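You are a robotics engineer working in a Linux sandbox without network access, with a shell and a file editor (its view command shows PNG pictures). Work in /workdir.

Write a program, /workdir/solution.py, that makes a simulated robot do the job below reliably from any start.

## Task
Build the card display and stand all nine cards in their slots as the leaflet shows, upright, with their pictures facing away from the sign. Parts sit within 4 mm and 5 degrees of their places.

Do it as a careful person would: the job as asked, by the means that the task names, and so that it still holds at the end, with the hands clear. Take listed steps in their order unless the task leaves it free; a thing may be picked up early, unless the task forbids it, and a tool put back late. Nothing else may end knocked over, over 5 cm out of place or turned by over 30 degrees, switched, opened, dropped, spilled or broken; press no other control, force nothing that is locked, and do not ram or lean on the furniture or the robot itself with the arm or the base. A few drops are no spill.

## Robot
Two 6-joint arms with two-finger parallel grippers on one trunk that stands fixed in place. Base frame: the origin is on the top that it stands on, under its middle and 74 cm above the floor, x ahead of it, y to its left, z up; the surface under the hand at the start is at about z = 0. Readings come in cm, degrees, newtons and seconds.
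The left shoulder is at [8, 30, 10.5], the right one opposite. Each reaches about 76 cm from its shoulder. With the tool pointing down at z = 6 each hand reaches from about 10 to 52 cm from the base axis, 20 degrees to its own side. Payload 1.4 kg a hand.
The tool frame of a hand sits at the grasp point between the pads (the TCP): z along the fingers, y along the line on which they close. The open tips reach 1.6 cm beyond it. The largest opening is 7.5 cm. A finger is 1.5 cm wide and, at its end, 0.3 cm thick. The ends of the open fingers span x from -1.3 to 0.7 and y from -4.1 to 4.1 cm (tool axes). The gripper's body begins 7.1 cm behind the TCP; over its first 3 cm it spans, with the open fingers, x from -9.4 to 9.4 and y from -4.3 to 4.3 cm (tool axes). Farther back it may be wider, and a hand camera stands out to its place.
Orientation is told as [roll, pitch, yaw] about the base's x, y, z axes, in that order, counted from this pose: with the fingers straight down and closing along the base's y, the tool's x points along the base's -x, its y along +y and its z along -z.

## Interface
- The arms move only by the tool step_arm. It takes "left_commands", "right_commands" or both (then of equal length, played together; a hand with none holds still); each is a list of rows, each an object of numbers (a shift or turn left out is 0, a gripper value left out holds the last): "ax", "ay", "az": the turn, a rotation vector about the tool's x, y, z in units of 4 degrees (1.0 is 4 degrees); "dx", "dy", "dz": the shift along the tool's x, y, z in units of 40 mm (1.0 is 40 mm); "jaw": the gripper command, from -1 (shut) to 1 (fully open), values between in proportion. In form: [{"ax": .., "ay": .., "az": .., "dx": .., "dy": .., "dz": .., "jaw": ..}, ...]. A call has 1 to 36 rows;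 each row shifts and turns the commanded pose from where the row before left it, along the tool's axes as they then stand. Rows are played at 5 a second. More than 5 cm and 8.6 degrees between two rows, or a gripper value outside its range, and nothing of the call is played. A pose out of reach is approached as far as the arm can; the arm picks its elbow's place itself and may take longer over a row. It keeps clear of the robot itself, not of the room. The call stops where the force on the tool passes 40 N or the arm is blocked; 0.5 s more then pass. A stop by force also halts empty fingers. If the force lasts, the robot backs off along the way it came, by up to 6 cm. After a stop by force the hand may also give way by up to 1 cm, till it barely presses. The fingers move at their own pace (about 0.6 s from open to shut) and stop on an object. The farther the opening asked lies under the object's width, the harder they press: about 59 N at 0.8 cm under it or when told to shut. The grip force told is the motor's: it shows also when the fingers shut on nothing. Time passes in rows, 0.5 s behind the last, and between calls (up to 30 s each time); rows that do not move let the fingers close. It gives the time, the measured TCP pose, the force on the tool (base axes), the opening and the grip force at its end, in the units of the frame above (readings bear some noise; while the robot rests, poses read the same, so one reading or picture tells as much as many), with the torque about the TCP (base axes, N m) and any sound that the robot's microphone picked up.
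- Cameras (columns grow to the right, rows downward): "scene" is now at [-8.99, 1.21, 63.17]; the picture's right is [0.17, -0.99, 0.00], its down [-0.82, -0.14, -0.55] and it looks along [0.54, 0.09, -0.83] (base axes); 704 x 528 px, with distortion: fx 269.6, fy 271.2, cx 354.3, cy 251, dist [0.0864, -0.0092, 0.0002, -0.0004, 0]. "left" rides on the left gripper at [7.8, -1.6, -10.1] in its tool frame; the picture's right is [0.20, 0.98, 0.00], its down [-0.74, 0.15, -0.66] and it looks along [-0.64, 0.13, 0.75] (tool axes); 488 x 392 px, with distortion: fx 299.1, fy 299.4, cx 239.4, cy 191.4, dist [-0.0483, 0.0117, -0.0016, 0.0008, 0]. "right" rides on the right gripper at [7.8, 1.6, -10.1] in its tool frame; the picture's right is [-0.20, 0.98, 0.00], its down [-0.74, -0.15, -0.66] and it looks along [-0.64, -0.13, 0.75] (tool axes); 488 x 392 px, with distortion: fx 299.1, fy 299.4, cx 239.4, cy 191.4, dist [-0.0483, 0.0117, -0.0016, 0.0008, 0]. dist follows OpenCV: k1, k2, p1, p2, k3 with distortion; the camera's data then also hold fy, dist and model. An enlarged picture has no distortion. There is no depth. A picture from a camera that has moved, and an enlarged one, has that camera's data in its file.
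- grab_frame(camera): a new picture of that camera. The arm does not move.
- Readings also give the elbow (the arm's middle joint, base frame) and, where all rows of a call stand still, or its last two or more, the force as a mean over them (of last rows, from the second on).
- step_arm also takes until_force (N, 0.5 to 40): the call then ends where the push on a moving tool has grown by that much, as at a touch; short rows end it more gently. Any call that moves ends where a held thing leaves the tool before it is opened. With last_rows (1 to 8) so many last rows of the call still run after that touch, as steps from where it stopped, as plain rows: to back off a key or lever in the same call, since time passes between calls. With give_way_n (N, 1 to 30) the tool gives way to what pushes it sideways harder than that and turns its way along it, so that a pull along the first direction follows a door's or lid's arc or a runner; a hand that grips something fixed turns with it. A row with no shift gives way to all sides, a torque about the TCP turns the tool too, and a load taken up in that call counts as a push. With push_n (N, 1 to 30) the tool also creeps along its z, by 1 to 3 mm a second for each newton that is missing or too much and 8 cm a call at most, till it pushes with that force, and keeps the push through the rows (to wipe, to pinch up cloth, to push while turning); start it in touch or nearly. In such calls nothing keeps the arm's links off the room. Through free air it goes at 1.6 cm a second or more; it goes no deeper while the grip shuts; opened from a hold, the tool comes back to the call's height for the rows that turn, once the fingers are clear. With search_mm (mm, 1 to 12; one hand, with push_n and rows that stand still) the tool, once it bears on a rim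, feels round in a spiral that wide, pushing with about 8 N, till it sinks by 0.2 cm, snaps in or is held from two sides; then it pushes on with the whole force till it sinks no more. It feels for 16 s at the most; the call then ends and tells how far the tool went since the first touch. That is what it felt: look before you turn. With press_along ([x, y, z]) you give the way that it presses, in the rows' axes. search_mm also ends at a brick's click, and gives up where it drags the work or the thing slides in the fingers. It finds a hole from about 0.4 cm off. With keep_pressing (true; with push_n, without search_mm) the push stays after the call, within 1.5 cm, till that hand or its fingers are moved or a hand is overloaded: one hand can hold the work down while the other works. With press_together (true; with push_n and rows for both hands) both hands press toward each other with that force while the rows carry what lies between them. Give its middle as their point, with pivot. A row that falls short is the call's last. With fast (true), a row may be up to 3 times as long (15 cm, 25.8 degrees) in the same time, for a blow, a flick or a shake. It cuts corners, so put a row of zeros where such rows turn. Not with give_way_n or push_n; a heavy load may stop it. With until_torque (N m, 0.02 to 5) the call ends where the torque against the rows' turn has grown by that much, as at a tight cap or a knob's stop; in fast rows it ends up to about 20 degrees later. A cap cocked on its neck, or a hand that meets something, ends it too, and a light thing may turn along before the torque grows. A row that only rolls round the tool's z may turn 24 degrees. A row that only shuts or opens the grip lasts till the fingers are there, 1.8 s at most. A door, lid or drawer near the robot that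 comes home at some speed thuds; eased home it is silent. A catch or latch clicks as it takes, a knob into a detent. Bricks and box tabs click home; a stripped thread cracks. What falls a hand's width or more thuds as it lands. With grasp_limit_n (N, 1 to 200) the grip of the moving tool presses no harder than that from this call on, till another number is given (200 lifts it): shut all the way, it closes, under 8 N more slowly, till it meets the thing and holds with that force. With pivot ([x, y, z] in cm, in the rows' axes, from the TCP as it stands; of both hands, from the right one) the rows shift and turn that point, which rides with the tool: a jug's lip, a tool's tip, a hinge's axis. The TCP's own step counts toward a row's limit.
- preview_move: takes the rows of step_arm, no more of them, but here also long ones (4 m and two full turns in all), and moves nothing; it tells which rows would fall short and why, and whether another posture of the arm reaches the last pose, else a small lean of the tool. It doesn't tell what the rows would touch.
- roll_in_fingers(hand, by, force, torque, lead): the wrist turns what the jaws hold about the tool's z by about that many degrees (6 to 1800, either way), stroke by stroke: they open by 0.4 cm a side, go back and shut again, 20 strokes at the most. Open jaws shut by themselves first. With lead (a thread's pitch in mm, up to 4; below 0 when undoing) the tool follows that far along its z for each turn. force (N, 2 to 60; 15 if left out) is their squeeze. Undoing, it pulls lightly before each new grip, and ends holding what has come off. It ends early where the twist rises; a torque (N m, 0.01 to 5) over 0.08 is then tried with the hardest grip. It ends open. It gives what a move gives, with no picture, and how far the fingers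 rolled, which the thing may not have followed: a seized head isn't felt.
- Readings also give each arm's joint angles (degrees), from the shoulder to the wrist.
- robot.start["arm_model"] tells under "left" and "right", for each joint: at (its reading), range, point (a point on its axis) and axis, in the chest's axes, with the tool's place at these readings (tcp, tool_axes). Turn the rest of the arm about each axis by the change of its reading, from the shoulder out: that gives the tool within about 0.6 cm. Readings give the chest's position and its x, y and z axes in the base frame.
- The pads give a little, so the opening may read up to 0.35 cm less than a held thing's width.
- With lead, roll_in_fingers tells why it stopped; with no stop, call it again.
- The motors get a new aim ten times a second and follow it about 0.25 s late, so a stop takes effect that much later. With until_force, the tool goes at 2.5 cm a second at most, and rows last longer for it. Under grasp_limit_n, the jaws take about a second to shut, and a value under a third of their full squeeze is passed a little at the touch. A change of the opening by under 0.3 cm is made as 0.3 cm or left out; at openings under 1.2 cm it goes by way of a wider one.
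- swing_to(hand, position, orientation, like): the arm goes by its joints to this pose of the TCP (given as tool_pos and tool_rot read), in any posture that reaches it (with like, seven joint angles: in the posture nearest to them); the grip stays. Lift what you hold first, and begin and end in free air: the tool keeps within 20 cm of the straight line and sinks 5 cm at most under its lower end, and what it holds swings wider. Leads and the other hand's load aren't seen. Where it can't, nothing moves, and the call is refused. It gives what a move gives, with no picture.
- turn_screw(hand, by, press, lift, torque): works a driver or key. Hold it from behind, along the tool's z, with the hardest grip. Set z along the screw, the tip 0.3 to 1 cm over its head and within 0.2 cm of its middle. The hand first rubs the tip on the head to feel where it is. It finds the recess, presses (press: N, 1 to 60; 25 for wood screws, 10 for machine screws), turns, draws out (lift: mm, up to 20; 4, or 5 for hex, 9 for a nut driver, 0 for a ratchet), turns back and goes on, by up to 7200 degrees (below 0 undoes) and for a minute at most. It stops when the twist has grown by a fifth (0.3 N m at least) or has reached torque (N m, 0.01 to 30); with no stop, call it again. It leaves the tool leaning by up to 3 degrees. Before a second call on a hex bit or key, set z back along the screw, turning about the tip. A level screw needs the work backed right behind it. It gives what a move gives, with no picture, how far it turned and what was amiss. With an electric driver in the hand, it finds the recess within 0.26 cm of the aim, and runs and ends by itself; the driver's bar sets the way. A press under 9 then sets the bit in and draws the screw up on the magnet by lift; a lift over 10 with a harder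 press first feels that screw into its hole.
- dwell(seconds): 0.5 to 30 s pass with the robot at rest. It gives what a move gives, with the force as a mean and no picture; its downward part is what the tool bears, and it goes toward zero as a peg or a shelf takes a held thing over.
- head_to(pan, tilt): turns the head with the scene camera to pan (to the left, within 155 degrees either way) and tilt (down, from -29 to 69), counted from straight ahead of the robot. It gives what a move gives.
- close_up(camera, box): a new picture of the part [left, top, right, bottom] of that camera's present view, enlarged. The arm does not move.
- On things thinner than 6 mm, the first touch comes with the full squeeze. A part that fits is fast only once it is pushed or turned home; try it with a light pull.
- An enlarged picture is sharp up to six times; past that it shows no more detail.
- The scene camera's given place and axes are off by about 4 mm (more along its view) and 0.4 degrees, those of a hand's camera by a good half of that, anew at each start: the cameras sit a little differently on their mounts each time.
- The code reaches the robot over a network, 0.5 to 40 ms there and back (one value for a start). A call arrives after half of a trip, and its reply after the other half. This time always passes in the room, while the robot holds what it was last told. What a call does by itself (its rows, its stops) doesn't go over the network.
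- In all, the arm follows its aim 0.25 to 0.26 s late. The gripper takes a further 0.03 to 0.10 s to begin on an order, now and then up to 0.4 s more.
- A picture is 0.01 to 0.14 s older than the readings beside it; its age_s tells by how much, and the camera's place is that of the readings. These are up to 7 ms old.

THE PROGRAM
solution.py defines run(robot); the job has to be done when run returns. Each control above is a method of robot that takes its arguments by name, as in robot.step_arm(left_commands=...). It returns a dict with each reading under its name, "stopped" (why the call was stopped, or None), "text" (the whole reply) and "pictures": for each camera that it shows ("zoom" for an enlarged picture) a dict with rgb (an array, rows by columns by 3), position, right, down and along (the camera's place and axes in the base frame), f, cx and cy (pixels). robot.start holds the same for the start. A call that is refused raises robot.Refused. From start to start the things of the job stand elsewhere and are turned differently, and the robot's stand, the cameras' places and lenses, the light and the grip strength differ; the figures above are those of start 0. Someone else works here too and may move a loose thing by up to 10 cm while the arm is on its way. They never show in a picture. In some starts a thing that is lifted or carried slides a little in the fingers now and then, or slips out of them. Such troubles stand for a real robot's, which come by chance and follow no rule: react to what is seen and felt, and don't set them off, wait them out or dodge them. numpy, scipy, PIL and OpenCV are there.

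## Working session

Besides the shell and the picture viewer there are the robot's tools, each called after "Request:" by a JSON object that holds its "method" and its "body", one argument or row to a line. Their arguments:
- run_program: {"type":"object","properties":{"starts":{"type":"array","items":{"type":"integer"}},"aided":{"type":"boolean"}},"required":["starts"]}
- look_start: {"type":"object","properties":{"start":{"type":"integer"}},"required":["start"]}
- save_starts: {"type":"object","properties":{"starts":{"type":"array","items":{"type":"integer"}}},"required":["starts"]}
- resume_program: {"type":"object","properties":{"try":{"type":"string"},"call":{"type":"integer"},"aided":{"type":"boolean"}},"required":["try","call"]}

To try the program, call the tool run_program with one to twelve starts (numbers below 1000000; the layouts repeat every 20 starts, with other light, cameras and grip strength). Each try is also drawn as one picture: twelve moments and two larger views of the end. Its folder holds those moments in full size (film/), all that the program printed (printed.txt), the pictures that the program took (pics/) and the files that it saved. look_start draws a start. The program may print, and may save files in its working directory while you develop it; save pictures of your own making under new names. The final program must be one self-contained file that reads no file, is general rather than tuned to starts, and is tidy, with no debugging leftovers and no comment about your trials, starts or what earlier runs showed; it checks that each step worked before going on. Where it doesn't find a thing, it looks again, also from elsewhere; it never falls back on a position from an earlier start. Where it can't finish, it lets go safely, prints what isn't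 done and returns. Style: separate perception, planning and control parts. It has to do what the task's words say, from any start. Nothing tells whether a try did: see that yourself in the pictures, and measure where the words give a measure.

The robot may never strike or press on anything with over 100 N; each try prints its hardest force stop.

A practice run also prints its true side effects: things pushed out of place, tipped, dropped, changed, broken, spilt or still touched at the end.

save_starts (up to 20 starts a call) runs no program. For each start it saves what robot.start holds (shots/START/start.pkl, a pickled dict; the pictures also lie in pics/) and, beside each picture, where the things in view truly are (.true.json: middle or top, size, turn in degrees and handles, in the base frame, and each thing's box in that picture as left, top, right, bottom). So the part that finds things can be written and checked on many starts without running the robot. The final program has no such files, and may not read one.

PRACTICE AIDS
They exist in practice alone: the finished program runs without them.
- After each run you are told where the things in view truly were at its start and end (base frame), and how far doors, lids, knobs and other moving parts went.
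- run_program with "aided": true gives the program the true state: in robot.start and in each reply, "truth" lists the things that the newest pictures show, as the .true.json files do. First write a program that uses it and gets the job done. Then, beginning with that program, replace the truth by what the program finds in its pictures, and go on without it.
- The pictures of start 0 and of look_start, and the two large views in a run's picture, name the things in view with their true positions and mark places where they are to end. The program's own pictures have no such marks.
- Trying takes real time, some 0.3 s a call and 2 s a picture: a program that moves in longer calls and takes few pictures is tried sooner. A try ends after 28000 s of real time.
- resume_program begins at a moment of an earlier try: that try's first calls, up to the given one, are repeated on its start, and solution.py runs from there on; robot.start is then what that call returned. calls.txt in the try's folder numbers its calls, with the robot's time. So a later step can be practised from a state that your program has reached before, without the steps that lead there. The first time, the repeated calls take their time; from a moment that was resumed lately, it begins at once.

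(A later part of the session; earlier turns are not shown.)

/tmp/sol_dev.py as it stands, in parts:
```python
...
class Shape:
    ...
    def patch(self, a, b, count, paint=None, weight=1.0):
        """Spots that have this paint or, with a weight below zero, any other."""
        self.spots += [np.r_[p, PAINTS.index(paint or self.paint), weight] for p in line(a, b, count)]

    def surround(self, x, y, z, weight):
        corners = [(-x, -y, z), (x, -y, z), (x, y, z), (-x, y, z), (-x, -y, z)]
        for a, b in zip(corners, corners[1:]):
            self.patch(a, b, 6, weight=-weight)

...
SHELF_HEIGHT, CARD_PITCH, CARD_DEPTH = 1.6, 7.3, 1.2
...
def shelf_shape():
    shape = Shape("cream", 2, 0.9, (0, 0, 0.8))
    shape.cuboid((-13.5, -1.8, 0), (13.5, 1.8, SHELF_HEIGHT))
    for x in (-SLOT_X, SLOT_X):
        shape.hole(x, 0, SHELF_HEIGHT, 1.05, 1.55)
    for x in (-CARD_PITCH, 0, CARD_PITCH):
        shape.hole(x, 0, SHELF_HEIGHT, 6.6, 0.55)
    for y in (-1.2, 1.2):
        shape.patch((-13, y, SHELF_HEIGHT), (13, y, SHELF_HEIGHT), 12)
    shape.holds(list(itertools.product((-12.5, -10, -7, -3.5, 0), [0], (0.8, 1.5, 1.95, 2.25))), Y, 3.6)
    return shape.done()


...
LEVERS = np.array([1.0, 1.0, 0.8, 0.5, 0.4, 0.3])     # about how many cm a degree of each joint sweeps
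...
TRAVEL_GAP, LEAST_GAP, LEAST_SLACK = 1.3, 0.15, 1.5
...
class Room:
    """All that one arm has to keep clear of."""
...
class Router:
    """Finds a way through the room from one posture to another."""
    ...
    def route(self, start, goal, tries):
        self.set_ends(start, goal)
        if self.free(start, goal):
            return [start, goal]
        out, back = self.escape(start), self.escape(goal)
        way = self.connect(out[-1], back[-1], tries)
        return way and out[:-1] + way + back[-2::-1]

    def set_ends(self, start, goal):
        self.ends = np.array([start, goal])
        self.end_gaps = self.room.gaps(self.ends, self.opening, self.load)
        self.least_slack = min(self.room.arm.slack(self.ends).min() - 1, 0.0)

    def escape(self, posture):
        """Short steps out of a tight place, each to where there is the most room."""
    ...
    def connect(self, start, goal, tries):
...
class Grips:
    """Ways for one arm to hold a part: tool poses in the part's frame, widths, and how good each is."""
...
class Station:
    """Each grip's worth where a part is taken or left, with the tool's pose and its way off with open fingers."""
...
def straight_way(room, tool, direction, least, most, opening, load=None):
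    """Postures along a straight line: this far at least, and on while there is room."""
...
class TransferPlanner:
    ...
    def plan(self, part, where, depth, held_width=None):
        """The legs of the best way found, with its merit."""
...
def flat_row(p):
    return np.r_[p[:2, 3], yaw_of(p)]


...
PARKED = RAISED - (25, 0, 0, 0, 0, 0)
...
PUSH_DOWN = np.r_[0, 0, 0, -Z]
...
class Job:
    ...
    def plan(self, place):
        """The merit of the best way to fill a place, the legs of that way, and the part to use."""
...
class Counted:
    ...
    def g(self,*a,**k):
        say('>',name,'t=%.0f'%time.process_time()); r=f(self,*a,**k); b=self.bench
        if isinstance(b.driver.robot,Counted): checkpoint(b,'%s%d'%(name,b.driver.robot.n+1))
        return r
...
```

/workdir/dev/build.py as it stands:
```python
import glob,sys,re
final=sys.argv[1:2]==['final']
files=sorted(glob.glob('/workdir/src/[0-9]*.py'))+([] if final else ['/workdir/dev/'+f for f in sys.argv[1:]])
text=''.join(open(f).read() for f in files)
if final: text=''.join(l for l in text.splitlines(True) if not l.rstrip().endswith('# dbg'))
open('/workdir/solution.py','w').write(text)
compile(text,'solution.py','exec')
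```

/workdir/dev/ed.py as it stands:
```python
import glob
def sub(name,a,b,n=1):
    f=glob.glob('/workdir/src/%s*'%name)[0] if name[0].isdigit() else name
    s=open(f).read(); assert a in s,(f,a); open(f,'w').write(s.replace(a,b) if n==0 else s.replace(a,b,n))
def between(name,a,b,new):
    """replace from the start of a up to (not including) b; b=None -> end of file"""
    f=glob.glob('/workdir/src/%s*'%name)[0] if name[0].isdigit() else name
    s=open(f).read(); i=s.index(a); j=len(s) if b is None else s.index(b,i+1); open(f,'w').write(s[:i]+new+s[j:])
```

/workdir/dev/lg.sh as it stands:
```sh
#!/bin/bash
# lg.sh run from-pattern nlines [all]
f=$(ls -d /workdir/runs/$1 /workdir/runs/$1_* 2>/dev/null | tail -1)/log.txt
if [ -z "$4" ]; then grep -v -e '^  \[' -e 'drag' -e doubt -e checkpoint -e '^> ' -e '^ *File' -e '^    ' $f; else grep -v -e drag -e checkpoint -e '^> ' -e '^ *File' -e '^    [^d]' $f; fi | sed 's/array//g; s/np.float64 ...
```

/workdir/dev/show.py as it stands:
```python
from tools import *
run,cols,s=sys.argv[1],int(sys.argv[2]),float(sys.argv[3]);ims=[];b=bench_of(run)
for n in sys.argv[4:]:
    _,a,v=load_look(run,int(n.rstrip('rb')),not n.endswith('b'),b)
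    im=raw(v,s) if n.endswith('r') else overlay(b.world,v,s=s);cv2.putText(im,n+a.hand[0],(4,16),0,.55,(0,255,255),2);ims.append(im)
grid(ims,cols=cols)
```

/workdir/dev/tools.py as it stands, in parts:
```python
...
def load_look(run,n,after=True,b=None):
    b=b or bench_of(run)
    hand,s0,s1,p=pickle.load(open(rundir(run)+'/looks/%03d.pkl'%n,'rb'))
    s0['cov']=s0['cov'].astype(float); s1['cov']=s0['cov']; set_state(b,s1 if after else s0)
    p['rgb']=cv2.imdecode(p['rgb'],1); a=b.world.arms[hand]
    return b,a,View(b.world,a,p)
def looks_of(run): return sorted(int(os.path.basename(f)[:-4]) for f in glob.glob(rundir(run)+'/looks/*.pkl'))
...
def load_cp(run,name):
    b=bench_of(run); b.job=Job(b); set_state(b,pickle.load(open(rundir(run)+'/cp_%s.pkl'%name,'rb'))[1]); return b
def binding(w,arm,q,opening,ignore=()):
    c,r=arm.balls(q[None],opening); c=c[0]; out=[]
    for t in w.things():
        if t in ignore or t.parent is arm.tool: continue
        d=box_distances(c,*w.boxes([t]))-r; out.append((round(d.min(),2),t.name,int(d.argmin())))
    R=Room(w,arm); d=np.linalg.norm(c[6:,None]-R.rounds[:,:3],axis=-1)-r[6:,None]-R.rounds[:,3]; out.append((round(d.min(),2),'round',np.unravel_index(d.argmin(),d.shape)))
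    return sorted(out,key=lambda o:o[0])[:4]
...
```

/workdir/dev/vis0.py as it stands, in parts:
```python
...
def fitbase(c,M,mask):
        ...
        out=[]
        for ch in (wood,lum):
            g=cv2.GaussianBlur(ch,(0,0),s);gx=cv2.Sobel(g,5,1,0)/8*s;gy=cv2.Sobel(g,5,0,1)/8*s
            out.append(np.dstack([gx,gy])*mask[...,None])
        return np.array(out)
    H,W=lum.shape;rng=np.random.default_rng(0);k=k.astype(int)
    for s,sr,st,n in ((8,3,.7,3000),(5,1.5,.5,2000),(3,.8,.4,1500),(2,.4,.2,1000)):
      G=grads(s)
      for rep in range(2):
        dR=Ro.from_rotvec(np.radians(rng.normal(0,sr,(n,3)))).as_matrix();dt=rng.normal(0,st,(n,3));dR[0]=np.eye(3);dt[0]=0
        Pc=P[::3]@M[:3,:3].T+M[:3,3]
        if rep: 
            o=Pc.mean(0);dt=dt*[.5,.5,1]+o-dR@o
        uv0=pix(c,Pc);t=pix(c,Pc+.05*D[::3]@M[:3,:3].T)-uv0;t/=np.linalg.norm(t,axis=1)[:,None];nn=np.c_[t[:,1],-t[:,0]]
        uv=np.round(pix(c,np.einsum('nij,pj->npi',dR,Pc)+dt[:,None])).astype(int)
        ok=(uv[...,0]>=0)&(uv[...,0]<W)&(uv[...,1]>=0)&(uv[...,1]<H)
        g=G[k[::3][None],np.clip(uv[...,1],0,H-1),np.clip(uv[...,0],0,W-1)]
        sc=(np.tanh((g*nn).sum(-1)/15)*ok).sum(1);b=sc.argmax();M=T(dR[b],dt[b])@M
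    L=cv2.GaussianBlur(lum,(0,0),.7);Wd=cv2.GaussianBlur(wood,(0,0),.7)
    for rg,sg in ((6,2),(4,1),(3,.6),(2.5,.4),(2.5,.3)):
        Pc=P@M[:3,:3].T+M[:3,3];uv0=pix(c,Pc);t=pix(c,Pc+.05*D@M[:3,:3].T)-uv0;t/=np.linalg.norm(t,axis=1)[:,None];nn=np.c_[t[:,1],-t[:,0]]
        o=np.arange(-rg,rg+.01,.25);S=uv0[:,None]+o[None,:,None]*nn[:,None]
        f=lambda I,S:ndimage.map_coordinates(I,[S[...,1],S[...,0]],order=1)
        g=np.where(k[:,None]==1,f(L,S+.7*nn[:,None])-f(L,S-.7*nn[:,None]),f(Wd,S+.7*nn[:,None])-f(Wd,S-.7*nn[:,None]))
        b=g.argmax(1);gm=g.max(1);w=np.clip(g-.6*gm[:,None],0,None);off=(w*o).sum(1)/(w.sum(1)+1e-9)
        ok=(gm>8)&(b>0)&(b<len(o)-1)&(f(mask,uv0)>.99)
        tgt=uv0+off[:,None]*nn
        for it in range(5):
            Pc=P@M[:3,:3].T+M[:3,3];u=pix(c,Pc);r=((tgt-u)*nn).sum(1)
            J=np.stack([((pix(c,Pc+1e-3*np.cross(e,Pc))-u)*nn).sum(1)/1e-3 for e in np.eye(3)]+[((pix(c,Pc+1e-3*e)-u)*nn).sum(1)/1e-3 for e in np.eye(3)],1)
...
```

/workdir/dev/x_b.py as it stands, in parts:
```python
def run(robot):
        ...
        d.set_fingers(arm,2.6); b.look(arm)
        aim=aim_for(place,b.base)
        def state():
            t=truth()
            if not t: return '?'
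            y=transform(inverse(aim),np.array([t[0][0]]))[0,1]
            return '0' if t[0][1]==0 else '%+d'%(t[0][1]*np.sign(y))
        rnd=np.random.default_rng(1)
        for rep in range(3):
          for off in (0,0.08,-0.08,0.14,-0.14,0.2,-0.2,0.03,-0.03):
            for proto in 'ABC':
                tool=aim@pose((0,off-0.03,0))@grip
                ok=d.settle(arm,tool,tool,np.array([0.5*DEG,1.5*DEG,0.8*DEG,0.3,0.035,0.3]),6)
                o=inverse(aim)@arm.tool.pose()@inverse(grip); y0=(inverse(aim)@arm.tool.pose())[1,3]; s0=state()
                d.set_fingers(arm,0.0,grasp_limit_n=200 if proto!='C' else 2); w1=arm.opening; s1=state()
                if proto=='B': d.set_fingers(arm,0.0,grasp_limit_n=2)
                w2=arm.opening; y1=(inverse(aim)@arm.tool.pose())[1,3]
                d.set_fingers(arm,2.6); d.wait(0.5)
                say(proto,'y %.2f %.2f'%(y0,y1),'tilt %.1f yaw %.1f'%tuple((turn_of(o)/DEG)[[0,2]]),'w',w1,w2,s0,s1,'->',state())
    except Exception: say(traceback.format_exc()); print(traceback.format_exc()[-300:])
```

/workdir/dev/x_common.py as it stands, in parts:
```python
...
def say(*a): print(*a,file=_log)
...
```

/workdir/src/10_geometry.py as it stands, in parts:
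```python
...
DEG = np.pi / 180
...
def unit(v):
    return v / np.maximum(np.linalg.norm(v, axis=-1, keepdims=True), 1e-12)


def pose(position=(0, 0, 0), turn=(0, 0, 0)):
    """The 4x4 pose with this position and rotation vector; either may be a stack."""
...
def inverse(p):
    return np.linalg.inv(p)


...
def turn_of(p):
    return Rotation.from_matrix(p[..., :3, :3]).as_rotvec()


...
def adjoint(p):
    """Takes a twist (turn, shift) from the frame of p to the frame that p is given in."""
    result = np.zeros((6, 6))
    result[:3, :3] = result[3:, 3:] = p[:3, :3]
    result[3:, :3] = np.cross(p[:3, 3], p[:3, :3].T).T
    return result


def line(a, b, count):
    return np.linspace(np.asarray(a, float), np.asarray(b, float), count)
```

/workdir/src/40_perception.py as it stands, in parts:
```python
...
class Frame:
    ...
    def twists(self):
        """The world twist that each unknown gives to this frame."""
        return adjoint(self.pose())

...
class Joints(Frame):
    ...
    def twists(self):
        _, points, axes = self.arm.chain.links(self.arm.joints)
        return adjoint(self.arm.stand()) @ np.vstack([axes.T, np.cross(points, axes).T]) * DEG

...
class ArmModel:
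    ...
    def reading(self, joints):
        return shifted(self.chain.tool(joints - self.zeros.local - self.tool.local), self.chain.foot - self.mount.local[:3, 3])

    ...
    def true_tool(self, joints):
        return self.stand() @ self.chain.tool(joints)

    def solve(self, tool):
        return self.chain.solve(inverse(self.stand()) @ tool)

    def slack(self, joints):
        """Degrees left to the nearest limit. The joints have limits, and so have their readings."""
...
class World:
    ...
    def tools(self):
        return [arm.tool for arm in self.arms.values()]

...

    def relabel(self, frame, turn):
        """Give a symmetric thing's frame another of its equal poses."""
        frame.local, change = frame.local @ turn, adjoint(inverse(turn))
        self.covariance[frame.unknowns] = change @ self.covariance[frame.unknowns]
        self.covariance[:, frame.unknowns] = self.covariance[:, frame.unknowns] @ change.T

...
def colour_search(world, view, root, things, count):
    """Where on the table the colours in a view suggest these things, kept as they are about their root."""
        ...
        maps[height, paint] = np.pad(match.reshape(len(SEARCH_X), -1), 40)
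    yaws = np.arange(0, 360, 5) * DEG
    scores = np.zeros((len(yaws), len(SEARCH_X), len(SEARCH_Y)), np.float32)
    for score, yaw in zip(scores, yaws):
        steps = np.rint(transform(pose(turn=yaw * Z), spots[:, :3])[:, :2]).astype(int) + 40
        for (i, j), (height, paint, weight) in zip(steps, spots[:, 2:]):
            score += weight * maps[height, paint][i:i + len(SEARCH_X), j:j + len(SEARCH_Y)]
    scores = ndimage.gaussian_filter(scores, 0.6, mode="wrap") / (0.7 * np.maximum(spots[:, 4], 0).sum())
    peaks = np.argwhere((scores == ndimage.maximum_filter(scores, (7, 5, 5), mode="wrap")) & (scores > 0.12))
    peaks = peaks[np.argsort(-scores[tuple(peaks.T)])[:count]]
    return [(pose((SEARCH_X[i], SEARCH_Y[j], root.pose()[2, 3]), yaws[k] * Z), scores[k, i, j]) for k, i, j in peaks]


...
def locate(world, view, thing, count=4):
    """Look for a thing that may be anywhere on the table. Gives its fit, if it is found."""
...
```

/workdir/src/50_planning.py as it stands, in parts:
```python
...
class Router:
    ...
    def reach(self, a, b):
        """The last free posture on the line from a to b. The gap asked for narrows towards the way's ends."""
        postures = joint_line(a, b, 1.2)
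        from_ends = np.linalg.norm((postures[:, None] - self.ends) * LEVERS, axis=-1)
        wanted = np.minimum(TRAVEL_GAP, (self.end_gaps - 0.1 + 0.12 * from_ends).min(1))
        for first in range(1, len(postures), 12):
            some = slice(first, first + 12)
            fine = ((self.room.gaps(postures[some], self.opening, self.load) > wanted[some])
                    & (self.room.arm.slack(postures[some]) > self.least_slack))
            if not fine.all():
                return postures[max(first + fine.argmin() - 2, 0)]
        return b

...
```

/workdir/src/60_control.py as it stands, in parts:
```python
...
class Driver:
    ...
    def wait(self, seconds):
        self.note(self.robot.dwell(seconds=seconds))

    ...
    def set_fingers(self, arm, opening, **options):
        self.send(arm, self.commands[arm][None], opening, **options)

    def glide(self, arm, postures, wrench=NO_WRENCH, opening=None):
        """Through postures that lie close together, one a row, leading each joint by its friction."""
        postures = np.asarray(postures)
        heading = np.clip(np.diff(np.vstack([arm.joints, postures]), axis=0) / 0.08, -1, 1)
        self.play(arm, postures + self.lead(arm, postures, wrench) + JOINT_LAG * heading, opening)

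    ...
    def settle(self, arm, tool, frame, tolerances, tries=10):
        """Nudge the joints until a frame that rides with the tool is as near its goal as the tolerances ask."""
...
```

```bash
cd /workdir/dev; python3 - <<'EOF'
s=open('x_b.py').read()
i=s.index('        for rep in range(3)'); j=s.index('    except Exception')
s=s[:i]+'''        for rep in range(2):
          for lean,pre in ((2,0.1),(-2,0.1),(3,0.1),(-3,0.1),(1,0.1),(-1,0.1),(2,0.25),(-2,0.25)):
            for proto in 'AB':
                tool=aim@grip
                d.settle(arm,tool,tool,np.array([1*DEG,1.5*DEG,1*DEG,0.3,0.1,0.3]),3); s0=state()
                d.set_fingers(arm,0.0,grasp_limit_n=200); keep=d.habits[arm]
                tool=aim@pose((0,np.sign(lean)*(0.05+pre),0.9),-lean*DEG*X)@pose((0,0,-0.9))@grip
                d.glide(arm,line(arm.joints,arm.solve(tool),4)[[1,2,3,3]],2*PUSH_DOWN)
                o=inverse(aim)@arm.tool.pose()@inverse(grip); s1=state()
                if proto=='B': d.set_fingers(arm,0.0,grasp_limit_n=2)
                d.set_fingers(arm,2.8); out=[state()]
                for dt in (1,5,30,30,30): d.wait(dt); out.append(state())
                say(proto,'lean',lean,pre,'at',o[:3,3],turn_of(o)/DEG,s0,s1,'->',*out)
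'''+s[j:]
open('x_b.py','w').write(s)
EOF
python3 build.py x_common.py x_b.py
```

```text
(no output)
```

Request:
{"method": "resume_program", "body": {
  "try": "037_start12",
  "call": 711,
  "aided": true
}}

```text
start 12: the program ran to its end; ended at 4733 s after 384 calls; force stops 0; side effects: none; picture: runs/040_start12/film.png
truly, at the start (base frame, cm): display base middle [46.7, -8.4, 2.5], turned 138.0 degrees; stepped side middle [23.1, 22.0, 6.2], turned 137.0 degrees; sign post middle [11.2, 8.7, 10.5], turned 137.0 degrees; stepped side middle [20.1, 24.8, 6.2], turned 137.0 degrees; sign post middle [11.3, 15.0, 10.5], turned 137.0 degrees; display sign middle [62.1, -22.9, 2.8], turned -136.0 degrees; card shelf middle [75.5, -36.7, 1.3], turned -136.0 degrees; red tree card middle [25.5, 15.0, 5.0], turned 137.0 degrees; blue star card middle [30.1, 7.0, 5.0], turned 137.0 degrees; yellow bauble card middle [18.1, 7.1, 5.0], turned 137.0 degrees; card shelf middle [70.9, -32.0, 1.3], turned -136.0 degrees; green heart card middle [37.5, 14.9, 5.0], turned 137.0 degrees; pink snowman card middle [29.2, 18.9, 5.0], turned 137.0 degrees; purple wreath card middle [33.8, 10.9, 5.0], turned 137.0 degrees; card shelf middle [66.3, -27.2, 1.3], turned -136.0 degrees; orange gift card middle [26.4, 3.0, 5.0], turned 137.0 degrees
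truly, at the end (base frame, cm): display base middle [40.0, -13.8, 2.5], turned 54.0 degrees; stepped side middle [48.4, -5.1, 6.3], turned 54.0 degrees; sign post middle [38.8, -2.5, 12.2], turned 38.0 degrees; stepped side middle [34.4, -24.6, 6.3], turned 54.0 degrees; sign post middle [28.9, -16.3, 12.2], turned 81.0 degrees; display sign middle [33.8, -9.3, 21.9], turned 54.0 degrees; card shelf middle [37.7, -12.2, 10.8], turned -125.0 degrees; red tree card middle [40.7, -23.6, 8.7], turned 54.0 degrees; blue star card middle [44.6, -17.4, 8.6], turned 54.0 degrees; yellow bauble card middle [49.2, -11.6, 8.7], turned 54.0 degrees; card shelf middle [41.4, -14.8, 7.8], turned -126.0 degrees; green heart card middle [37.4, 14.9, 5.0], turned 137.0 degrees; pink snowman card middle [29.2, 18.9, 5.0], turned 137.0 degrees; purple wreath card middle [33.8, 10.9, 5.0], turned 137.0 degrees; card shelf middle [45.0, -17.5, 4.8], turned -126.0 degrees; orange gift card middle [26.4, 3.0, 5.0], turned 137.0 degrees
```

```bash
cd /workdir; grep -E '^[ABC] ' runs/040_start12/log.txt | sort -k3,3g -k4,4g| sed 's/  */ /g'; tail -3 runs/040_start12/log.txt
```

```text
A lean -3 0.1 at [-0.04 0.01 -0.15] [ 2.55 -0.01 0.01] +3 -2 -> -3 -3 -3 -3 -3 -3
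A lean -3 0.1 at [-0.06 -0.07 -0.16] [ 2.86 -0.01 -0.12] +3 -3 -> -3 -3 -3 -3 -3 -3
B lean -3 0.1 at [-0.14 -0.02 0.16] [2.85 0.19 0.08] -3 -2 -> -3 -3 -3 -3 -3 -3
B lean -3 0.1 at [-0.17 -0.13 0.23] [ 2.27 0.28 -0.04] -3 -2 -> -2 -2 -2 -2 -2 -2
A lean -2 0.1 at [-0.03 -0.06 -0.06] [ 2.05 -0.12 -0.25] +4 -2 -> -2 -2 -2 -2 -2 -2
A lean -2 0.1 at [-0.07 -0.03 -0.13] [ 1.81 0.19 -0.32] +3 +2 -> -6 -6 -6 -6 -6 -6
B lean -2 0.1 at [-0.17 -0.05 0.15] [1.75 0.27 0.09] -2 -1 -> -4 -4 -4 -4 -4 -4
B lean -2 0.1 at [-0.2 0.06 0.14] [ 1.82 0.49 -0. ] -6 +1 -> 0 0 0 0 0 0
A lean -2 0.25 at [ 0.05 -0.12 0.04] [ 2.05 -0.02 -0.05] +4 -2 -> -2 -2 -2 -2 -2 -2
A lean -2 0.25 at [-0.02 -0.01 -0.12] [2.71 0.2 0.05] +3 +3 -> -3 -3 -3 -3 -3 -3
B lean -2 0.25 at [-0.18 -0.02 0.17] [ 2.12 0.18 -0.18] -3 -2 -> -2 -2 -2 -2 -2 -2
B lean -2 0.25 at [-0.29 -0.1 0.08] [ 1.6 0.36 -0.04] -2 -1 -> 0 0 0 0 0 0
A lean -1 0.1 at [-0.04 -0.05 0.09] [ 1.13 0.48 -0.13] +6 +1 -> +6 +6 +6 +6 +6 +6
A lean -1 0.1 at [-0.18 0.02 -0.13] [ 1.06 0.37 -0.21] 0 +1 -> -6 -6 -6 -6 -6 -6
B lean -1 0.1 at [-0.11 -0.02 -0.05] [0.77 0.35 0.13] +6 0 -> -3 -3 -3 -3 -3 -3
B lean -1 0.1 at [-0.14 -0.03 -0. ] [ 0.85 0.25 -0.01] -6 +1 -> 0 0 0 0 0 0
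A lean 1 0.1 at [-0.01 0.08 0.26] [-0.95 0.18 -0.1 ] -3 +1 -> 0 0 0 0 0 0
A lean 1 0.1 at [-0.12 0.19 0.22] [-0.83 -0.14 0.15] -2 +1 -> 0 0 0 0 0 0
B lean 1 0.1 at [-0. 0.09 0.01] [-0.62 -0.01 -0.04] 0 +1 -> +6 +6 +6 +6 +6 +6
B lean 1 0.1 at [-0.01 0.16 -0.01] [-0.57 0.1 0.03] 0 +1 -> 0 0 0 0 0 0
A lean 2 0.1 at [-0.03 0.1 0.21] [-1.96 -0. 0.07] -2 +2 -> +6 +6 +6 +6 +6 +6
A lean 2 0.1 at [-0.04 0.08 -0.23] [-1.58 -0.16 -0.17] +3 +2 -> +2 +2 +2 +2 +2 +2
B lean 2 0.1 at [ 0.03 0.11 -0.16] [-1.47 0.16 -0.16] +6 +2 -> +4 +4 +4 +4 +4 +4
B lean 2 0.1 at [ 0.14 0.02 -0.09] [-1.64 0.05 -0.1 ] +2 +2 -> +3 +3 +3 +3 +3 +3
A lean 2 0.25 at [-0.11 0.08 0.04] [-2.28 0.09 -0.19] 0 +3 -> +3 +3 +3 +3 +3 +3
A lean 2 0.25 at [-0.15 0.09 -0.08] [-2.29 0.27 0.02] -3 +2 -> -5 -5 -5 -4 -4 -4
B lean 2 0.25 at [ 0.1 0.08 -0.06] [-1.85 -0.4 0.01] -6 +2 -> +4 +4 +4 +4 +4 +4
B lean 2 0.25 at [ 0.1 0.1 -0.14] [-2.05 0. -0. ] +3 +2 -> +3 +3 +3 +3 +3 +3
A lean 3 0.1 at [-0.06 -0. 0.17] [-3.34 -0.03 0.05] 0 +4 -> +6 +6 +6 +6 +6 +6
A lean 3 0.1 at [-0.15 0.16 0.16] [-2.77 0.45 -0.07] -4 +3 -> +6 +6 +6 +6 +6 +6
B lean 3 0.1 at [ 0.09 0.15 -0.21] [-2.32 -0.13 0.13] +6 +3 -> +3 +3 +3 +3 +3 +3
B lean 3 0.1 at [-0.07 0.12 -0.23] [-2.68 0.06 -0.24] +6 +3 -> +3 +3 +3 +3 +3 +3
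B lean 2 0.25 at [ 0.1   0.08 -0.06] [-1.85 -0.4   0.01] -6 +2 -> +4 +4 +4 +4 +4 +4
A lean -2 0.25 at [ 0.05 -0.12  0.04] [ 2.05 -0.02 -0.05] +4 -2 -> -2 -2 -2 -2 -2 -2
B lean -2 0.25 at [-0.29 -0.1   0.08] [ 1.6   0.36 -0.04] -2 -1 -> 0 0 0 0 0 0
```

```bash
cd /workdir/dev
cat > /tmp/e2.py <<'EOF'
import sys; sys.path.insert(0,'/workdir/dev')
from ed import *
# --- escape
between('50','    def escape(self','    def connect(','''    def escape(self, posture):
        """Short steps out of a tight place, each to where there is the most room."""
        way, arm, random = [posture], self.room.arm, self.random
        for _ in range(6):
            gap = self.room.gaps(way[-1][None], self.opening, self.load)[0]
            if gap > TRAVEL_GAP:
                break
            any_way = unit(random.standard_normal((120, 6))) / LEVERS * random.uniform(1, 4, (120, 1))
            between_pads = pose(random.uniform(-6, 6, (120, 3)) * (1, 0, 1), random.uniform(-0.3, 0.3, (120, 1)) * Y)
            steps = np.vstack([any_way, arm.solve(arm.true_tool(way[-1]) @ between_pads) - way[-1]])
            steps = steps[(arm.slack(way[-1] + steps) > min(arm.slack(way[-1]), 2.0)) & (np.abs(steps).max(1) < 40)]
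            for share in np.array([4, 2, 6, 1, 3, 5, 7]) / 8:
                steps = steps[self.room.gaps(way[-1] + share * steps, self.opening, self.load) > min(gap - 0.05, 0.8)]
            gaps = self.room.gaps(way[-1] + steps, self.opening, self.load)
            if gaps.max(initial=gap) > gap + 0.03:
                way.append(way[-1] + steps[gaps.argmax()])
        return way

''')
EOF
python3 /tmp/e2.py; for r in 11 14 15; do ./lg.sh 037_start$r 'plan purple' 6; grep checkpoint ../runs/037_start$r/log.txt | tail -2; done
```

```text
plan purple card -1.49 [('right', ([2.4, 0. , 5.7]), ([0.5 , 0. , -0.87]))]
TROUBLE Trouble the right arm finds no way
plan purple card -1.49 [('right', ([2.4, 0. , 5.7]), ([0.5 , 0. , -0.87]))]
TROUBLE Trouble the right arm finds no way
plan purple card -1.49 [('right', ([2.4, 0. , 5.7]), ([0.5 , 0. , -0.87]))]
TROUBLE Trouble the right arm finds no way
checkpoint take622 622
checkpoint fill643 643
plan purple card -1.60 [('right', ([2.4, 0. , 5.7]), ([0.59, 0. , -0.81]))]
TROUBLE Trouble the right arm finds no way
plan purple card -1.60 [('right', ([2.4, 0. , 5.7]), ([0.59, 0. , -0.81]))]
TROUBLE Trouble the right arm finds no way
plan purple card -1.60 [('right', ([2.4, 0. , 5.7]), ([0.59, 0. , -0.81]))]
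TROUBLE Trouble the right arm finds no way
checkpoint take622 622
checkpoint fill649 649
plan purple card -2.53 [('right', ([2.4, 0. , 3.5]), ([0.5 , 0. , -0.87]))]
TROUBLE Trouble the right arm finds no way
plan purple card -2.53 [('right', ([2.4, 0. , 3.5]), ([0.5 , 0. , -0.87]))]
TROUBLE Trouble the right arm finds no way
plan purple card -2.53 [('right', ([2.4, 0. , 3.5]), ([0.5 , 0. , -0.87]))]
TROUBLE Trouble the right arm finds no way
checkpoint take837 837
checkpoint fill878 878
```

```bash
cd /workdir/dev; cat > /tmp/t1.py <<'EOF'
import sys; sys.path.insert(0,'/workdir/dev')
from tools import *
for run,cp in (('037_start11','fill643'),('037_start14','fill649'),('037_start15','fill878')):
    b=load_cp(run,cp); j=b.job; w=b.world
    place=[p for p in j.places if p.kind=='purple card'][0]
    for k in range(2):
        m,legs,part=j.plan(place); leg=legs[0]; arm=leg.arm
        st=Station(Room(w,arm,[part],other_arm=False),part.shape,part.pose(),part.depth,Grips(leg.grip[None],np.array([leg.width]),np.zeros(1)))
        way=straight_way(Room(w,arm,other_arm=False),st.tools[0],st.exits[0],4,9,2.24)
        r=Router(Room(w,arm),2.24,None,b.random); t=time.time()
        r.set_ends(arm.joints,way[-1]); e=r.escape(way[-1])
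        res=r.route(arm.joints,way[-1],700)
        print(run,len(way),st.exits[0],r.room.gaps(np.array(e),2.24),arm.slack(np.array(e)),res and len(res),'%.1f'%(time.time()-t))
EOF
python3 /tmp/t1.py
```

```text
plan purple card -1.62 [('right', array([2.4, 0. , 5.7]), array([ 0.74,  0.  , -0.67]))]
037_start11 9 [ 0.53 -0.53  0.67] [-3.82 -2.59 -1.62 -0.3   0.93  1.63] [2.76 3.11 5.11 5.03 5.26 6.16] 10 1.2
plan purple card -1.62 [('right', array([2.4, 0. , 5.7]), array([ 0.74,  0.  , -0.67]))]
037_start11 9 [ 0.53 -0.53  0.67] [-3.82 -2.73 -1.67 -1.41 -0.89  0.69  1.22] [2.76 5.   4.22 4.68 3.49 7.29 9.79] None 3.2
plan purple card -1.60 [('right', array([2.4, 0. , 5.7]), array([ 0.59,  0.  , -0.81]))]
037_start14 10 [ 0.7  -0.7   0.14] [-6.94 -3.69 -2.49 -2.31 -2.15 -2.08 -1.79] [3.15 2.4  5.42 6.33 5.31 5.22 3.88] None 2.9
plan purple card -1.60 [('right', array([2.4, 0. , 5.7]), array([ 0.59,  0.  , -0.81]))]
037_start14 10 [ 0.7  -0.7   0.14] [-6.94 -4.18 -3.09 -2.62 -2.27 -2.13 -1.98] [3.15 4.3  3.17 5.02 3.94 3.88 4.17] None 3.1
plan purple card -2.61 [('right', array([2.4, 0. , 3.5]), array([ 0.5 ,  0.  , -0.87]))]
037_start15 10 [ 0.7  -0.7   0.17] [-6.16 -2.94 -2.34 -0.89 -0.09  0.55  1.36] [2.68 3.53 4.96 5.64 4.17 4.78 4.41] 10 1.0
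plan purple card -2.61 [('right', array([2.4, 0. , 3.5]), array([ 0.5 ,  0.  , -0.87]))]
037_start15 10 [ 0.7  -0.7   0.17] [-6.16 -2.7  -1.8  -1.01 -0.42  0.05  0.37] [2.68 3.71 2.78 2.33 5.78 5.12 4.88] 10 2.2
```

```bash
cd /workdir/dev; sed -i 's/r=Router(Room(w,arm),/b.left.read=b.left.reading(PARKED); r=Router(Room(w,arm),/' /tmp/t1.py; python3 /tmp/t1.py | grep -v plan
```

```text
037_start11 9 [ 0.53 -0.53  0.67] [1.   1.76] [2.76 5.39] 6 0.3
037_start11 9 [ 0.53 -0.53  0.67] [1.   1.23 3.03] [2.76 5.34 3.76] 7 0.5
037_start14 10 [ 0.7  -0.7   0.14] [0.99] [3.15] 6 0.8
037_start14 10 [ 0.7  -0.7   0.14] [0.99] [3.15] None 3.2
037_start15 10 [ 0.7  -0.7   0.17] [1.] [2.68] None 2.2
037_start15 10 [ 0.7  -0.7   0.17] [1.] [2.68] None 2.3
```

```bash
cd /workdir/dev; cat > /tmp/t2.py <<'EOF'
import sys; sys.path.insert(0,'/workdir/dev')
from tools import *
for run,cp in (('037_start14','fill649'),('037_start15','fill878')):
    b=load_cp(run,cp); j=b.job; w=b.world
    place=[p for p in j.places if p.kind=='purple card'][0]
    m,legs,part=j.plan(place); leg=legs[0]; arm=leg.arm
    st=Station(Room(w,arm,[part],other_arm=False),part.shape,part.pose(),part.depth,Grips(leg.grip[None],np.array([leg.width]),np.zeros(1)))
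    way=straight_way(Room(w,arm,other_arm=False),st.tools[0],st.exits[0],4,9,2.24)
    b.left.read=b.left.reading(PARKED); room=Room(w,arm); q=way[-1]; random=b.random
    print(way[0],q,binding(w,arm,q,2.24),(inverse(part.pose())@arm.true_tool(q))[:3,3])
    bp=pose(random.uniform(-6, 6, (1200, 3)) * (1, 0, 1), random.uniform(-0.3, 0.3, (1200, 1)) * Y)
    s=arm.solve(arm.true_tool(q)@bp)-q; ok=arm.slack(q+s)>2; print(ok.sum())
    s=s[ok]; g=np.array([room.gaps(q+k/8*s,2.24) for k in range(1,9)])
    for lim in (0.8,0.6,0.4): print(lim,(g.min(0)>lim).sum(),((g.min(0)>lim)&(g[-1]>1.05)).sum(),g[-1][g.min(0)>lim].max())
EOF
python3 /tmp/t2.py
```

```text
plan purple card -1.60 [('right', array([2.4, 0. , 5.7]), array([ 0.59,  0.  , -0.81]))]
[ 52.29  51.66  46.48  76.95  53.5  -81.07] [ 47.29  52.45  43.75  82.61  53.23 -87.3 ] [(np.float64(0.99), 'purple card', 58), (np.float64(1.03), 'side', 45), (np.float64(1.44), 'shelf', 45), (np.float64(1.7), 'post', 45)] [-1.82  0.01  6.29]
574
0.8 150 0 1.0015410754738785
0.6 168 0 1.0015410754738785
0.4 206 0 1.0015410754738785
plan purple card -2.61 [('right', array([2.4, 0. , 3.5]), array([ 0.5 ,  0.  , -0.87]))]
[ 53.83  51.82  50.04  73.51  59.55 -79.55] [ 48.87  51.61  48.85  77.84  59.28 -85.31] [(np.float64(1.0), 'purple card', 62), (np.float64(1.29), 'side', 45), (np.float64(1.44), 'white tray', 46), (np.float64(1.53), 'post', 45)] [-1.8  -0.    4.23]
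573
0.8 44 0 0.9970558509594056
0.6 54 0 0.9970558509594056
0.4 76 0 0.9970558509594056
```

```bash
cd /workdir/dev; cat > /tmp/e2.py <<'EOF'
import sys; sys.path.insert(0,'/workdir/dev')
from ed import *
between('50','    def escape(self','    def connect(','''    def escape(self, posture):
        """Moves out of a tight place, each to where there is the most room: short ones, or long ones in the pads' plane."""
        way, arm, random = [posture], self.room.arm, self.random
        shares = np.arange(1, 13)[:, None, None] / 12
        for _ in range(6):
            gap = self.room.gaps(way[-1][None], self.opening, self.load)[0]
            if gap > TRAVEL_GAP:
                break
            steps = unit(random.standard_normal((80, 6))) / LEVERS * random.uniform(1, 4, (80, 1))
            slides = pose(shares * random.normal(0, 7, (200, 3)) * (1, 0, 1), shares * random.normal(0, 0.2, (200, 1)) * Y)
            moves = np.concatenate([way[-1] + shares * steps, arm.solve(arm.true_tool(way[-1]) @ slides)], 1)
            moves = moves[:, (arm.slack(moves).min(0) > min(arm.slack(way[-1]) - 0.5, 1.0))
                          & (np.abs(moves[-1] - way[-1]).max(1) < 50)]
            for index in (11, 5, 2, 8, 0, 1, 3, 4, 6, 7, 9, 10):
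                least = gap + 0.03 if index == 11 else min(gap - 0.05, 0.75)
                moves = moves[:, self.room.gaps(moves[index], self.opening, self.load) > least]
            if moves.size:
                lengths = np.linalg.norm((moves[-1] - way[-1]) * LEVERS, axis=1)
                best = np.argmax(np.minimum(self.room.gaps(moves[-1], self.opening, self.load), 2.5) - 0.02 * lengths)
                way += list(moves[3::4, best] if lengths[best] > 4 else moves[-1:, best])
        return way

''')
sub('50','''        wanted = np.minimum(TRAVEL_GAP, (self.end_gaps - 0.1 + 0.12 * from_ends).min(1))
''','''        wanted = np.minimum(np.interp(from_ends, (10, 16), (0.75, TRAVEL_GAP)), self.end_gaps - 0.1 + 0.12 * from_ends).min(1)
''')
EOF
python3 /tmp/e2.py; python3 /tmp/t1.py | grep -v plan
```

```text
037_start11 9 [ 0.53 -0.53  0.67] [1.   1.04 2.49] [2.76 2.17 3.95] 7 0.4
037_start11 9 [ 0.53 -0.53  0.67] [1.   1.02 2.45 3.28] [2.76 1.57 1.44 2.96] 7 0.2
037_start14 10 [ 0.7  -0.7   0.14] [0.99 0.99 1.16 1.86] [ 3.15  3.52  6.54 10.46] 7 0.3
037_start14 10 [ 0.7  -0.7   0.14] [0.99 0.99 1.   1.66] [3.15 2.28 2.8  5.3 ] 6 0.2
037_start15 10 [ 0.7  -0.7   0.17] [1.] [2.68] 6 1.0
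037_start15 10 [ 0.7  -0.7   0.17] [1.] [2.68] 6 1.6
```

```bash
cd /workdir/dev; grep -n -e TROUBLE -e 'plan ' -e rake ../runs/037_start18/log.txt | sed 's/array//g; s/  */ /g' | cut -c1-140 | tail -12; grep -n 'look' ../runs/037_start18/log.txt | tail -42 | head -16 | cut -c1-140; tail -3 ../runs/037_start18/log.txt
```

```text
184:plan middle shelf -3.38 [('right', ([-7. , 0. , 2.25]), ([ 0.67, 0. , -0.74]))]
185:rake 892 gap 0.79 slack 14.4 swing 20 [ 0.47 0.57 -0.68]
190: raked [ 0.01 -0.01 0. ] [ -0.21 -1.77 -17.34] [ -0.39 -2.36 -19. ]
191:plan middle shelf -1.66 [('right', ([-3.5 , 0. , 2.25]), ([ 0.67, 0. , -0.74]))]
218:plan back shelf -inf []
219:rake 568 gap 0.95 slack 13.3 swing 31 [ 0.6 0.27 -0.75]
221:TROUBLE Stopped the right arm did not arrive
223:plan back shelf -inf []
224:rake 582 gap 0.85 slack 14.5 swing 31 [ 0.6 0.3 -0.75]
226:TROUBLE Astray the shelf is not where it should be
250: self.hands.rake(self.bench.right, part, way, lies)
252: File "solution.py", line 2356, in rake
106:  [152] look left z4.0 base 108/0.79 green tray 137/0.95 side 132/0.95
109:  [155] look right z1.0 base 232/0.66 green tray 138/0.66
115:  [158] look left z1.0 white tray 279/0.84
119:  [163] look left z1.0 white tray 189/0.94 side 83/0.96
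123:  [169] look left z1.0 base 134/0.89 white tray 455/0.92 green tray 140/0.96 side 71/0.89
125:  [171] look right z1.0 white tray 109/0.78 side 73/0.63
129:  [178] look right z1.0 white tray 121/0.67 side 86/0.70
132:  [184] look right z1.0 green tray 222/0.62 side 65/0.90
135:  [186] look right z2.2 base 35/0.91 green tray 113/0.83 side 121/0.85
144:  [202] look right z1.0 base 72/0.66X green tray 88/0.85 side 51/0.80
147:  [203] look right z2.2 base 94/0.64 green tray 73/0.60 side 97/0.75
150:  [206] look right z1.0 base 86/0.82 green tray 108/0.71
156:  [209] look right z1.0 base 45/0.89 green tray 518/0.90
160:  [216] look right z1.0 green tray 240/0.75 shelf 140/0.86
163:  [219] look right z1.0 base 123/0.72 white tray 23/0.92 green tray 109/0.91 shelf 140/0.77
166:  [221] look right z1.0 base 115/0.78 white tray 20/0.93 green tray 118/0.95 shelf 140/0.73
<run_path>.Trouble: the shelf is not to be found

cpu 60.134140768 undone ['back shelf', 'left post', 'right post', 'sign', 'red card', 'blue card', 'yellow card', 'green card', 'pink card', 'purple card', 'orange card', 'teal card', 'black card']
```

```bash
cd /workdir/dev; sed -n 219,240p ../runs/037_start18/log.txt | cut -c1-130;  python3 - <<'EOF'
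from tools import *
print(looks_of('037_start18')[-34:])
EOF
```

```text
rake 568 gap 0.95 slack 13.3 swing 31 [ 0.6   0.27 -0.75]
!! miss [-0.09 -1.82  3.97 -1.8  -0.06 -0.06] [-16.02  62.95  31.43  52.53  65.04 -95.82]
TROUBLE Stopped the right arm did not arrive
> fill t=41
plan back shelf -inf []
rake 582 gap 0.85 slack 14.5 swing 31 [ 0.6   0.3  -0.75]
  [288] look right z1.0 green tray 217/0.08X
TROUBLE Astray the shelf is not where it should be
  [292] look right z1.0 base 75/0.68 green tray 200/0.19X
  [294] look right z1.0 base 17/1.00 green tray 195/0.23X
  [297] look right z1.0 base 286/0.96 green tray 207/0.35X
  [299] look right z1.0 green tray 265/0.40X
  [301] look right z1.0 base 499/0.89 white tray 42/0.90 green tray 136/0.37X
  [303] look left z1.0 base 385/0.84 white tray 278/0.77 green tray 96/0.61
  [305] look right z1.0 base 525/0.85 white tray 8/0.95X green tray 133/0.35X
  [307] look left z1.0 base 122/0.91 green tray 108/0.38X
  [309] look left z1.0 base 412/0.92 white tray 115/0.72
  [311] look right z1.0 base 207/0.87 green tray 60/0.34X
  [313] look left z1.0 white tray 453/0.82
  [315] look right z1.0 base 60/0.61 white tray 380/0.70
  [317] look right z1.0 base 146/0.97 green tray 180/0.30X
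  [319] look left z1.0 
[186, 202, 203, 206, 209, 216, 219, 221, 233, 236, 239, 252, 254, 263, 266, 279, 282, 288, 292, 294, 297, 299, 301, 303, 305, 307, 309, 311, 313, 315, 317, 319, 321, 323]
```

```bash
cd /workdir/dev; python3 show.py 037_start18 3 1 288 292 294 297 299 305
```

```text
(no output)
```

View /workdir/view/a.png

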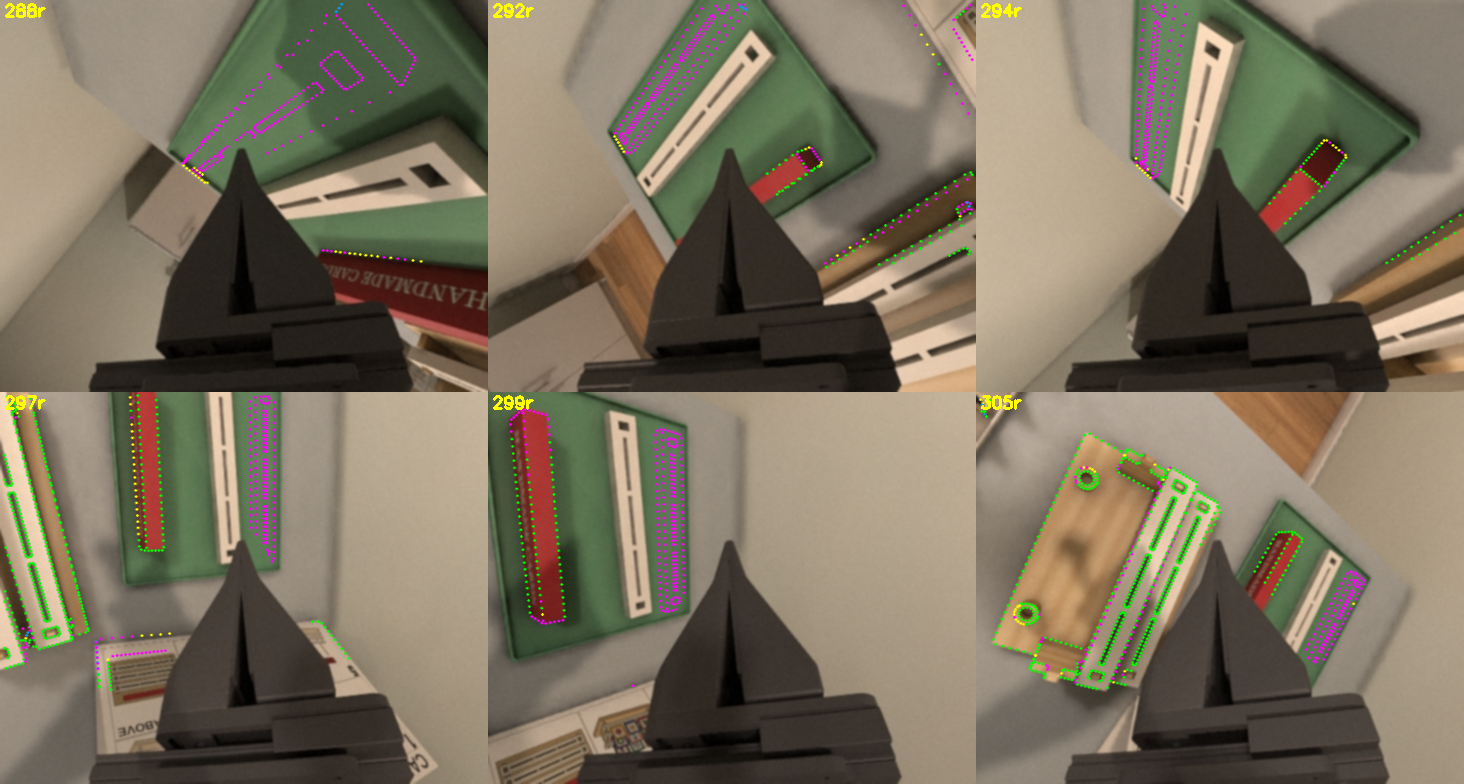

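```bash
cd /workdir/dev; cat > /tmp/e3.py <<'EOF'
import sys; sys.path.insert(0,'/workdir/dev')
from ed import *
sub('20','''        shape.patch((-13, y, SHELF_HEIGHT), (13, y, SHELF_HEIGHT), 12)
''','''        shape.patch((-13, y, SHELF_HEIGHT), (13, y, SHELF_HEIGHT), 12)
    shape.surround(15.8, 3.8, SHELF_HEIGHT, 0.8)
''')
sub('40','''    def relabel(self''','''    def detach(self, frame):
        """From now on a frame no longer moves with its parent."""
        change = np.eye(len(self.covariance))
        change[frame.unknowns] = adjoint(inverse(frame.pose())) @ self.twists(frame)
        frame.parent, frame.local, self.covariance = None, frame.pose(), change @ self.covariance @ change.T

    def relabel(self''')
sub('40','''    peaks = np.argwhere(''','''    if root.known:
        scores *= np.interp(np.linalg.norm(cells - root.pose()[:2, 3], axis=1), (12, 30), (1, 0.6)).reshape(scores.shape[1:])
    peaks = np.argwhere(''')
EOF
python3 /tmp/e3.py; cat > /tmp/t3.py <<'EOF'
import sys; sys.path.insert(0,'/workdir/dev')
from tools import *
for n in (288,292,294,297,299,301,305,307,311,317):
    b,a,v=load_look('037_start18',n); w=b.world
    for p in b.shelves+[b.sign]:
        if p.parent is b.green_tray: w.detach(p)
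    p=b.shelves[2]; p0=p.pose()
    g=colour_search(w,v,p,[p],5); t=time.time()
    f=locate(w,v,p)
    print(n,[(flat_row(inverse(p0)@x)/[1,1,DEG]).round().astype(int).tolist()+[round(float(s),2)] for x,s in g][:4],f and (int(f.total),round(f.overall,2)),flat_row(inverse(p0)@p.pose())/[1,1,DEG],'%.1f'%(time.time()-t))
EOF
python3 /tmp/t3.py
```

```text
288 [[-5, 8, 174, 0.67], [-5, 8, -6, 0.67], [-2, 13, -46, 0.65], [-2, 13, 134, 0.65]] None [0. 0. 0.] 0.7
292 [[-5, 6, 179, 0.64], [-5, 6, -1, 0.64], [-5, 16, -51, 0.63], [-5, 16, 129, 0.63]] None [-0.  0. -0.] 0.5
294 [[-9, 13, -51, 0.62], [-9, 13, 129, 0.62], [-5, 6, 179, 0.61], [-5, 6, -1, 0.61]] None [-0.  0. -0.] 0.4
297 [[0, 6, -1, 0.63], [0, 6, 179, 0.63], [-9, 13, -51, 0.6], [-9, 13, 129, 0.6]] None [-0.  0.  0.] 0.4
299 [[-6, 6, 179, 0.77], [-6, 6, -1, 0.77], [-10, 12, 129, 0.62], [-10, 12, -51, 0.62]] None [-0.  0.  0.] 0.4
301 [[-9, 13, -51, 0.7], [-9, 13, 129, 0.7], [-17, -2, 89, 0.47], [-17, -2, -91, 0.47]] None [-0.  0.  0.] 0.4
305 [[-6, 16, -71, 0.66], [-6, 16, 109, 0.66], [-7, 14, 134, 0.64], [-7, 14, -46, 0.64]] None [0. 0. 0.] 0.4
307 [[-10, 13, 134, 0.62], [-10, 13, -46, 0.62], [-1, 16, 84, 0.61], [-1, 16, -96, 0.61]] None [ 0. -0.  0.] 0.3
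311 [[17, 2, -56, 0.47], [17, 2, 124, 0.47], [14, 17, 84, 0.47], [14, 17, -96, 0.47]] None [-0.  0. -0.] 0.4
317 [[-9, 13, -51, 0.62], [-9, 13, 129, 0.62], [0, 6, -1, 0.62], [0, 6, 179, 0.62]] None [-0.  0. -0.] 0.4
```

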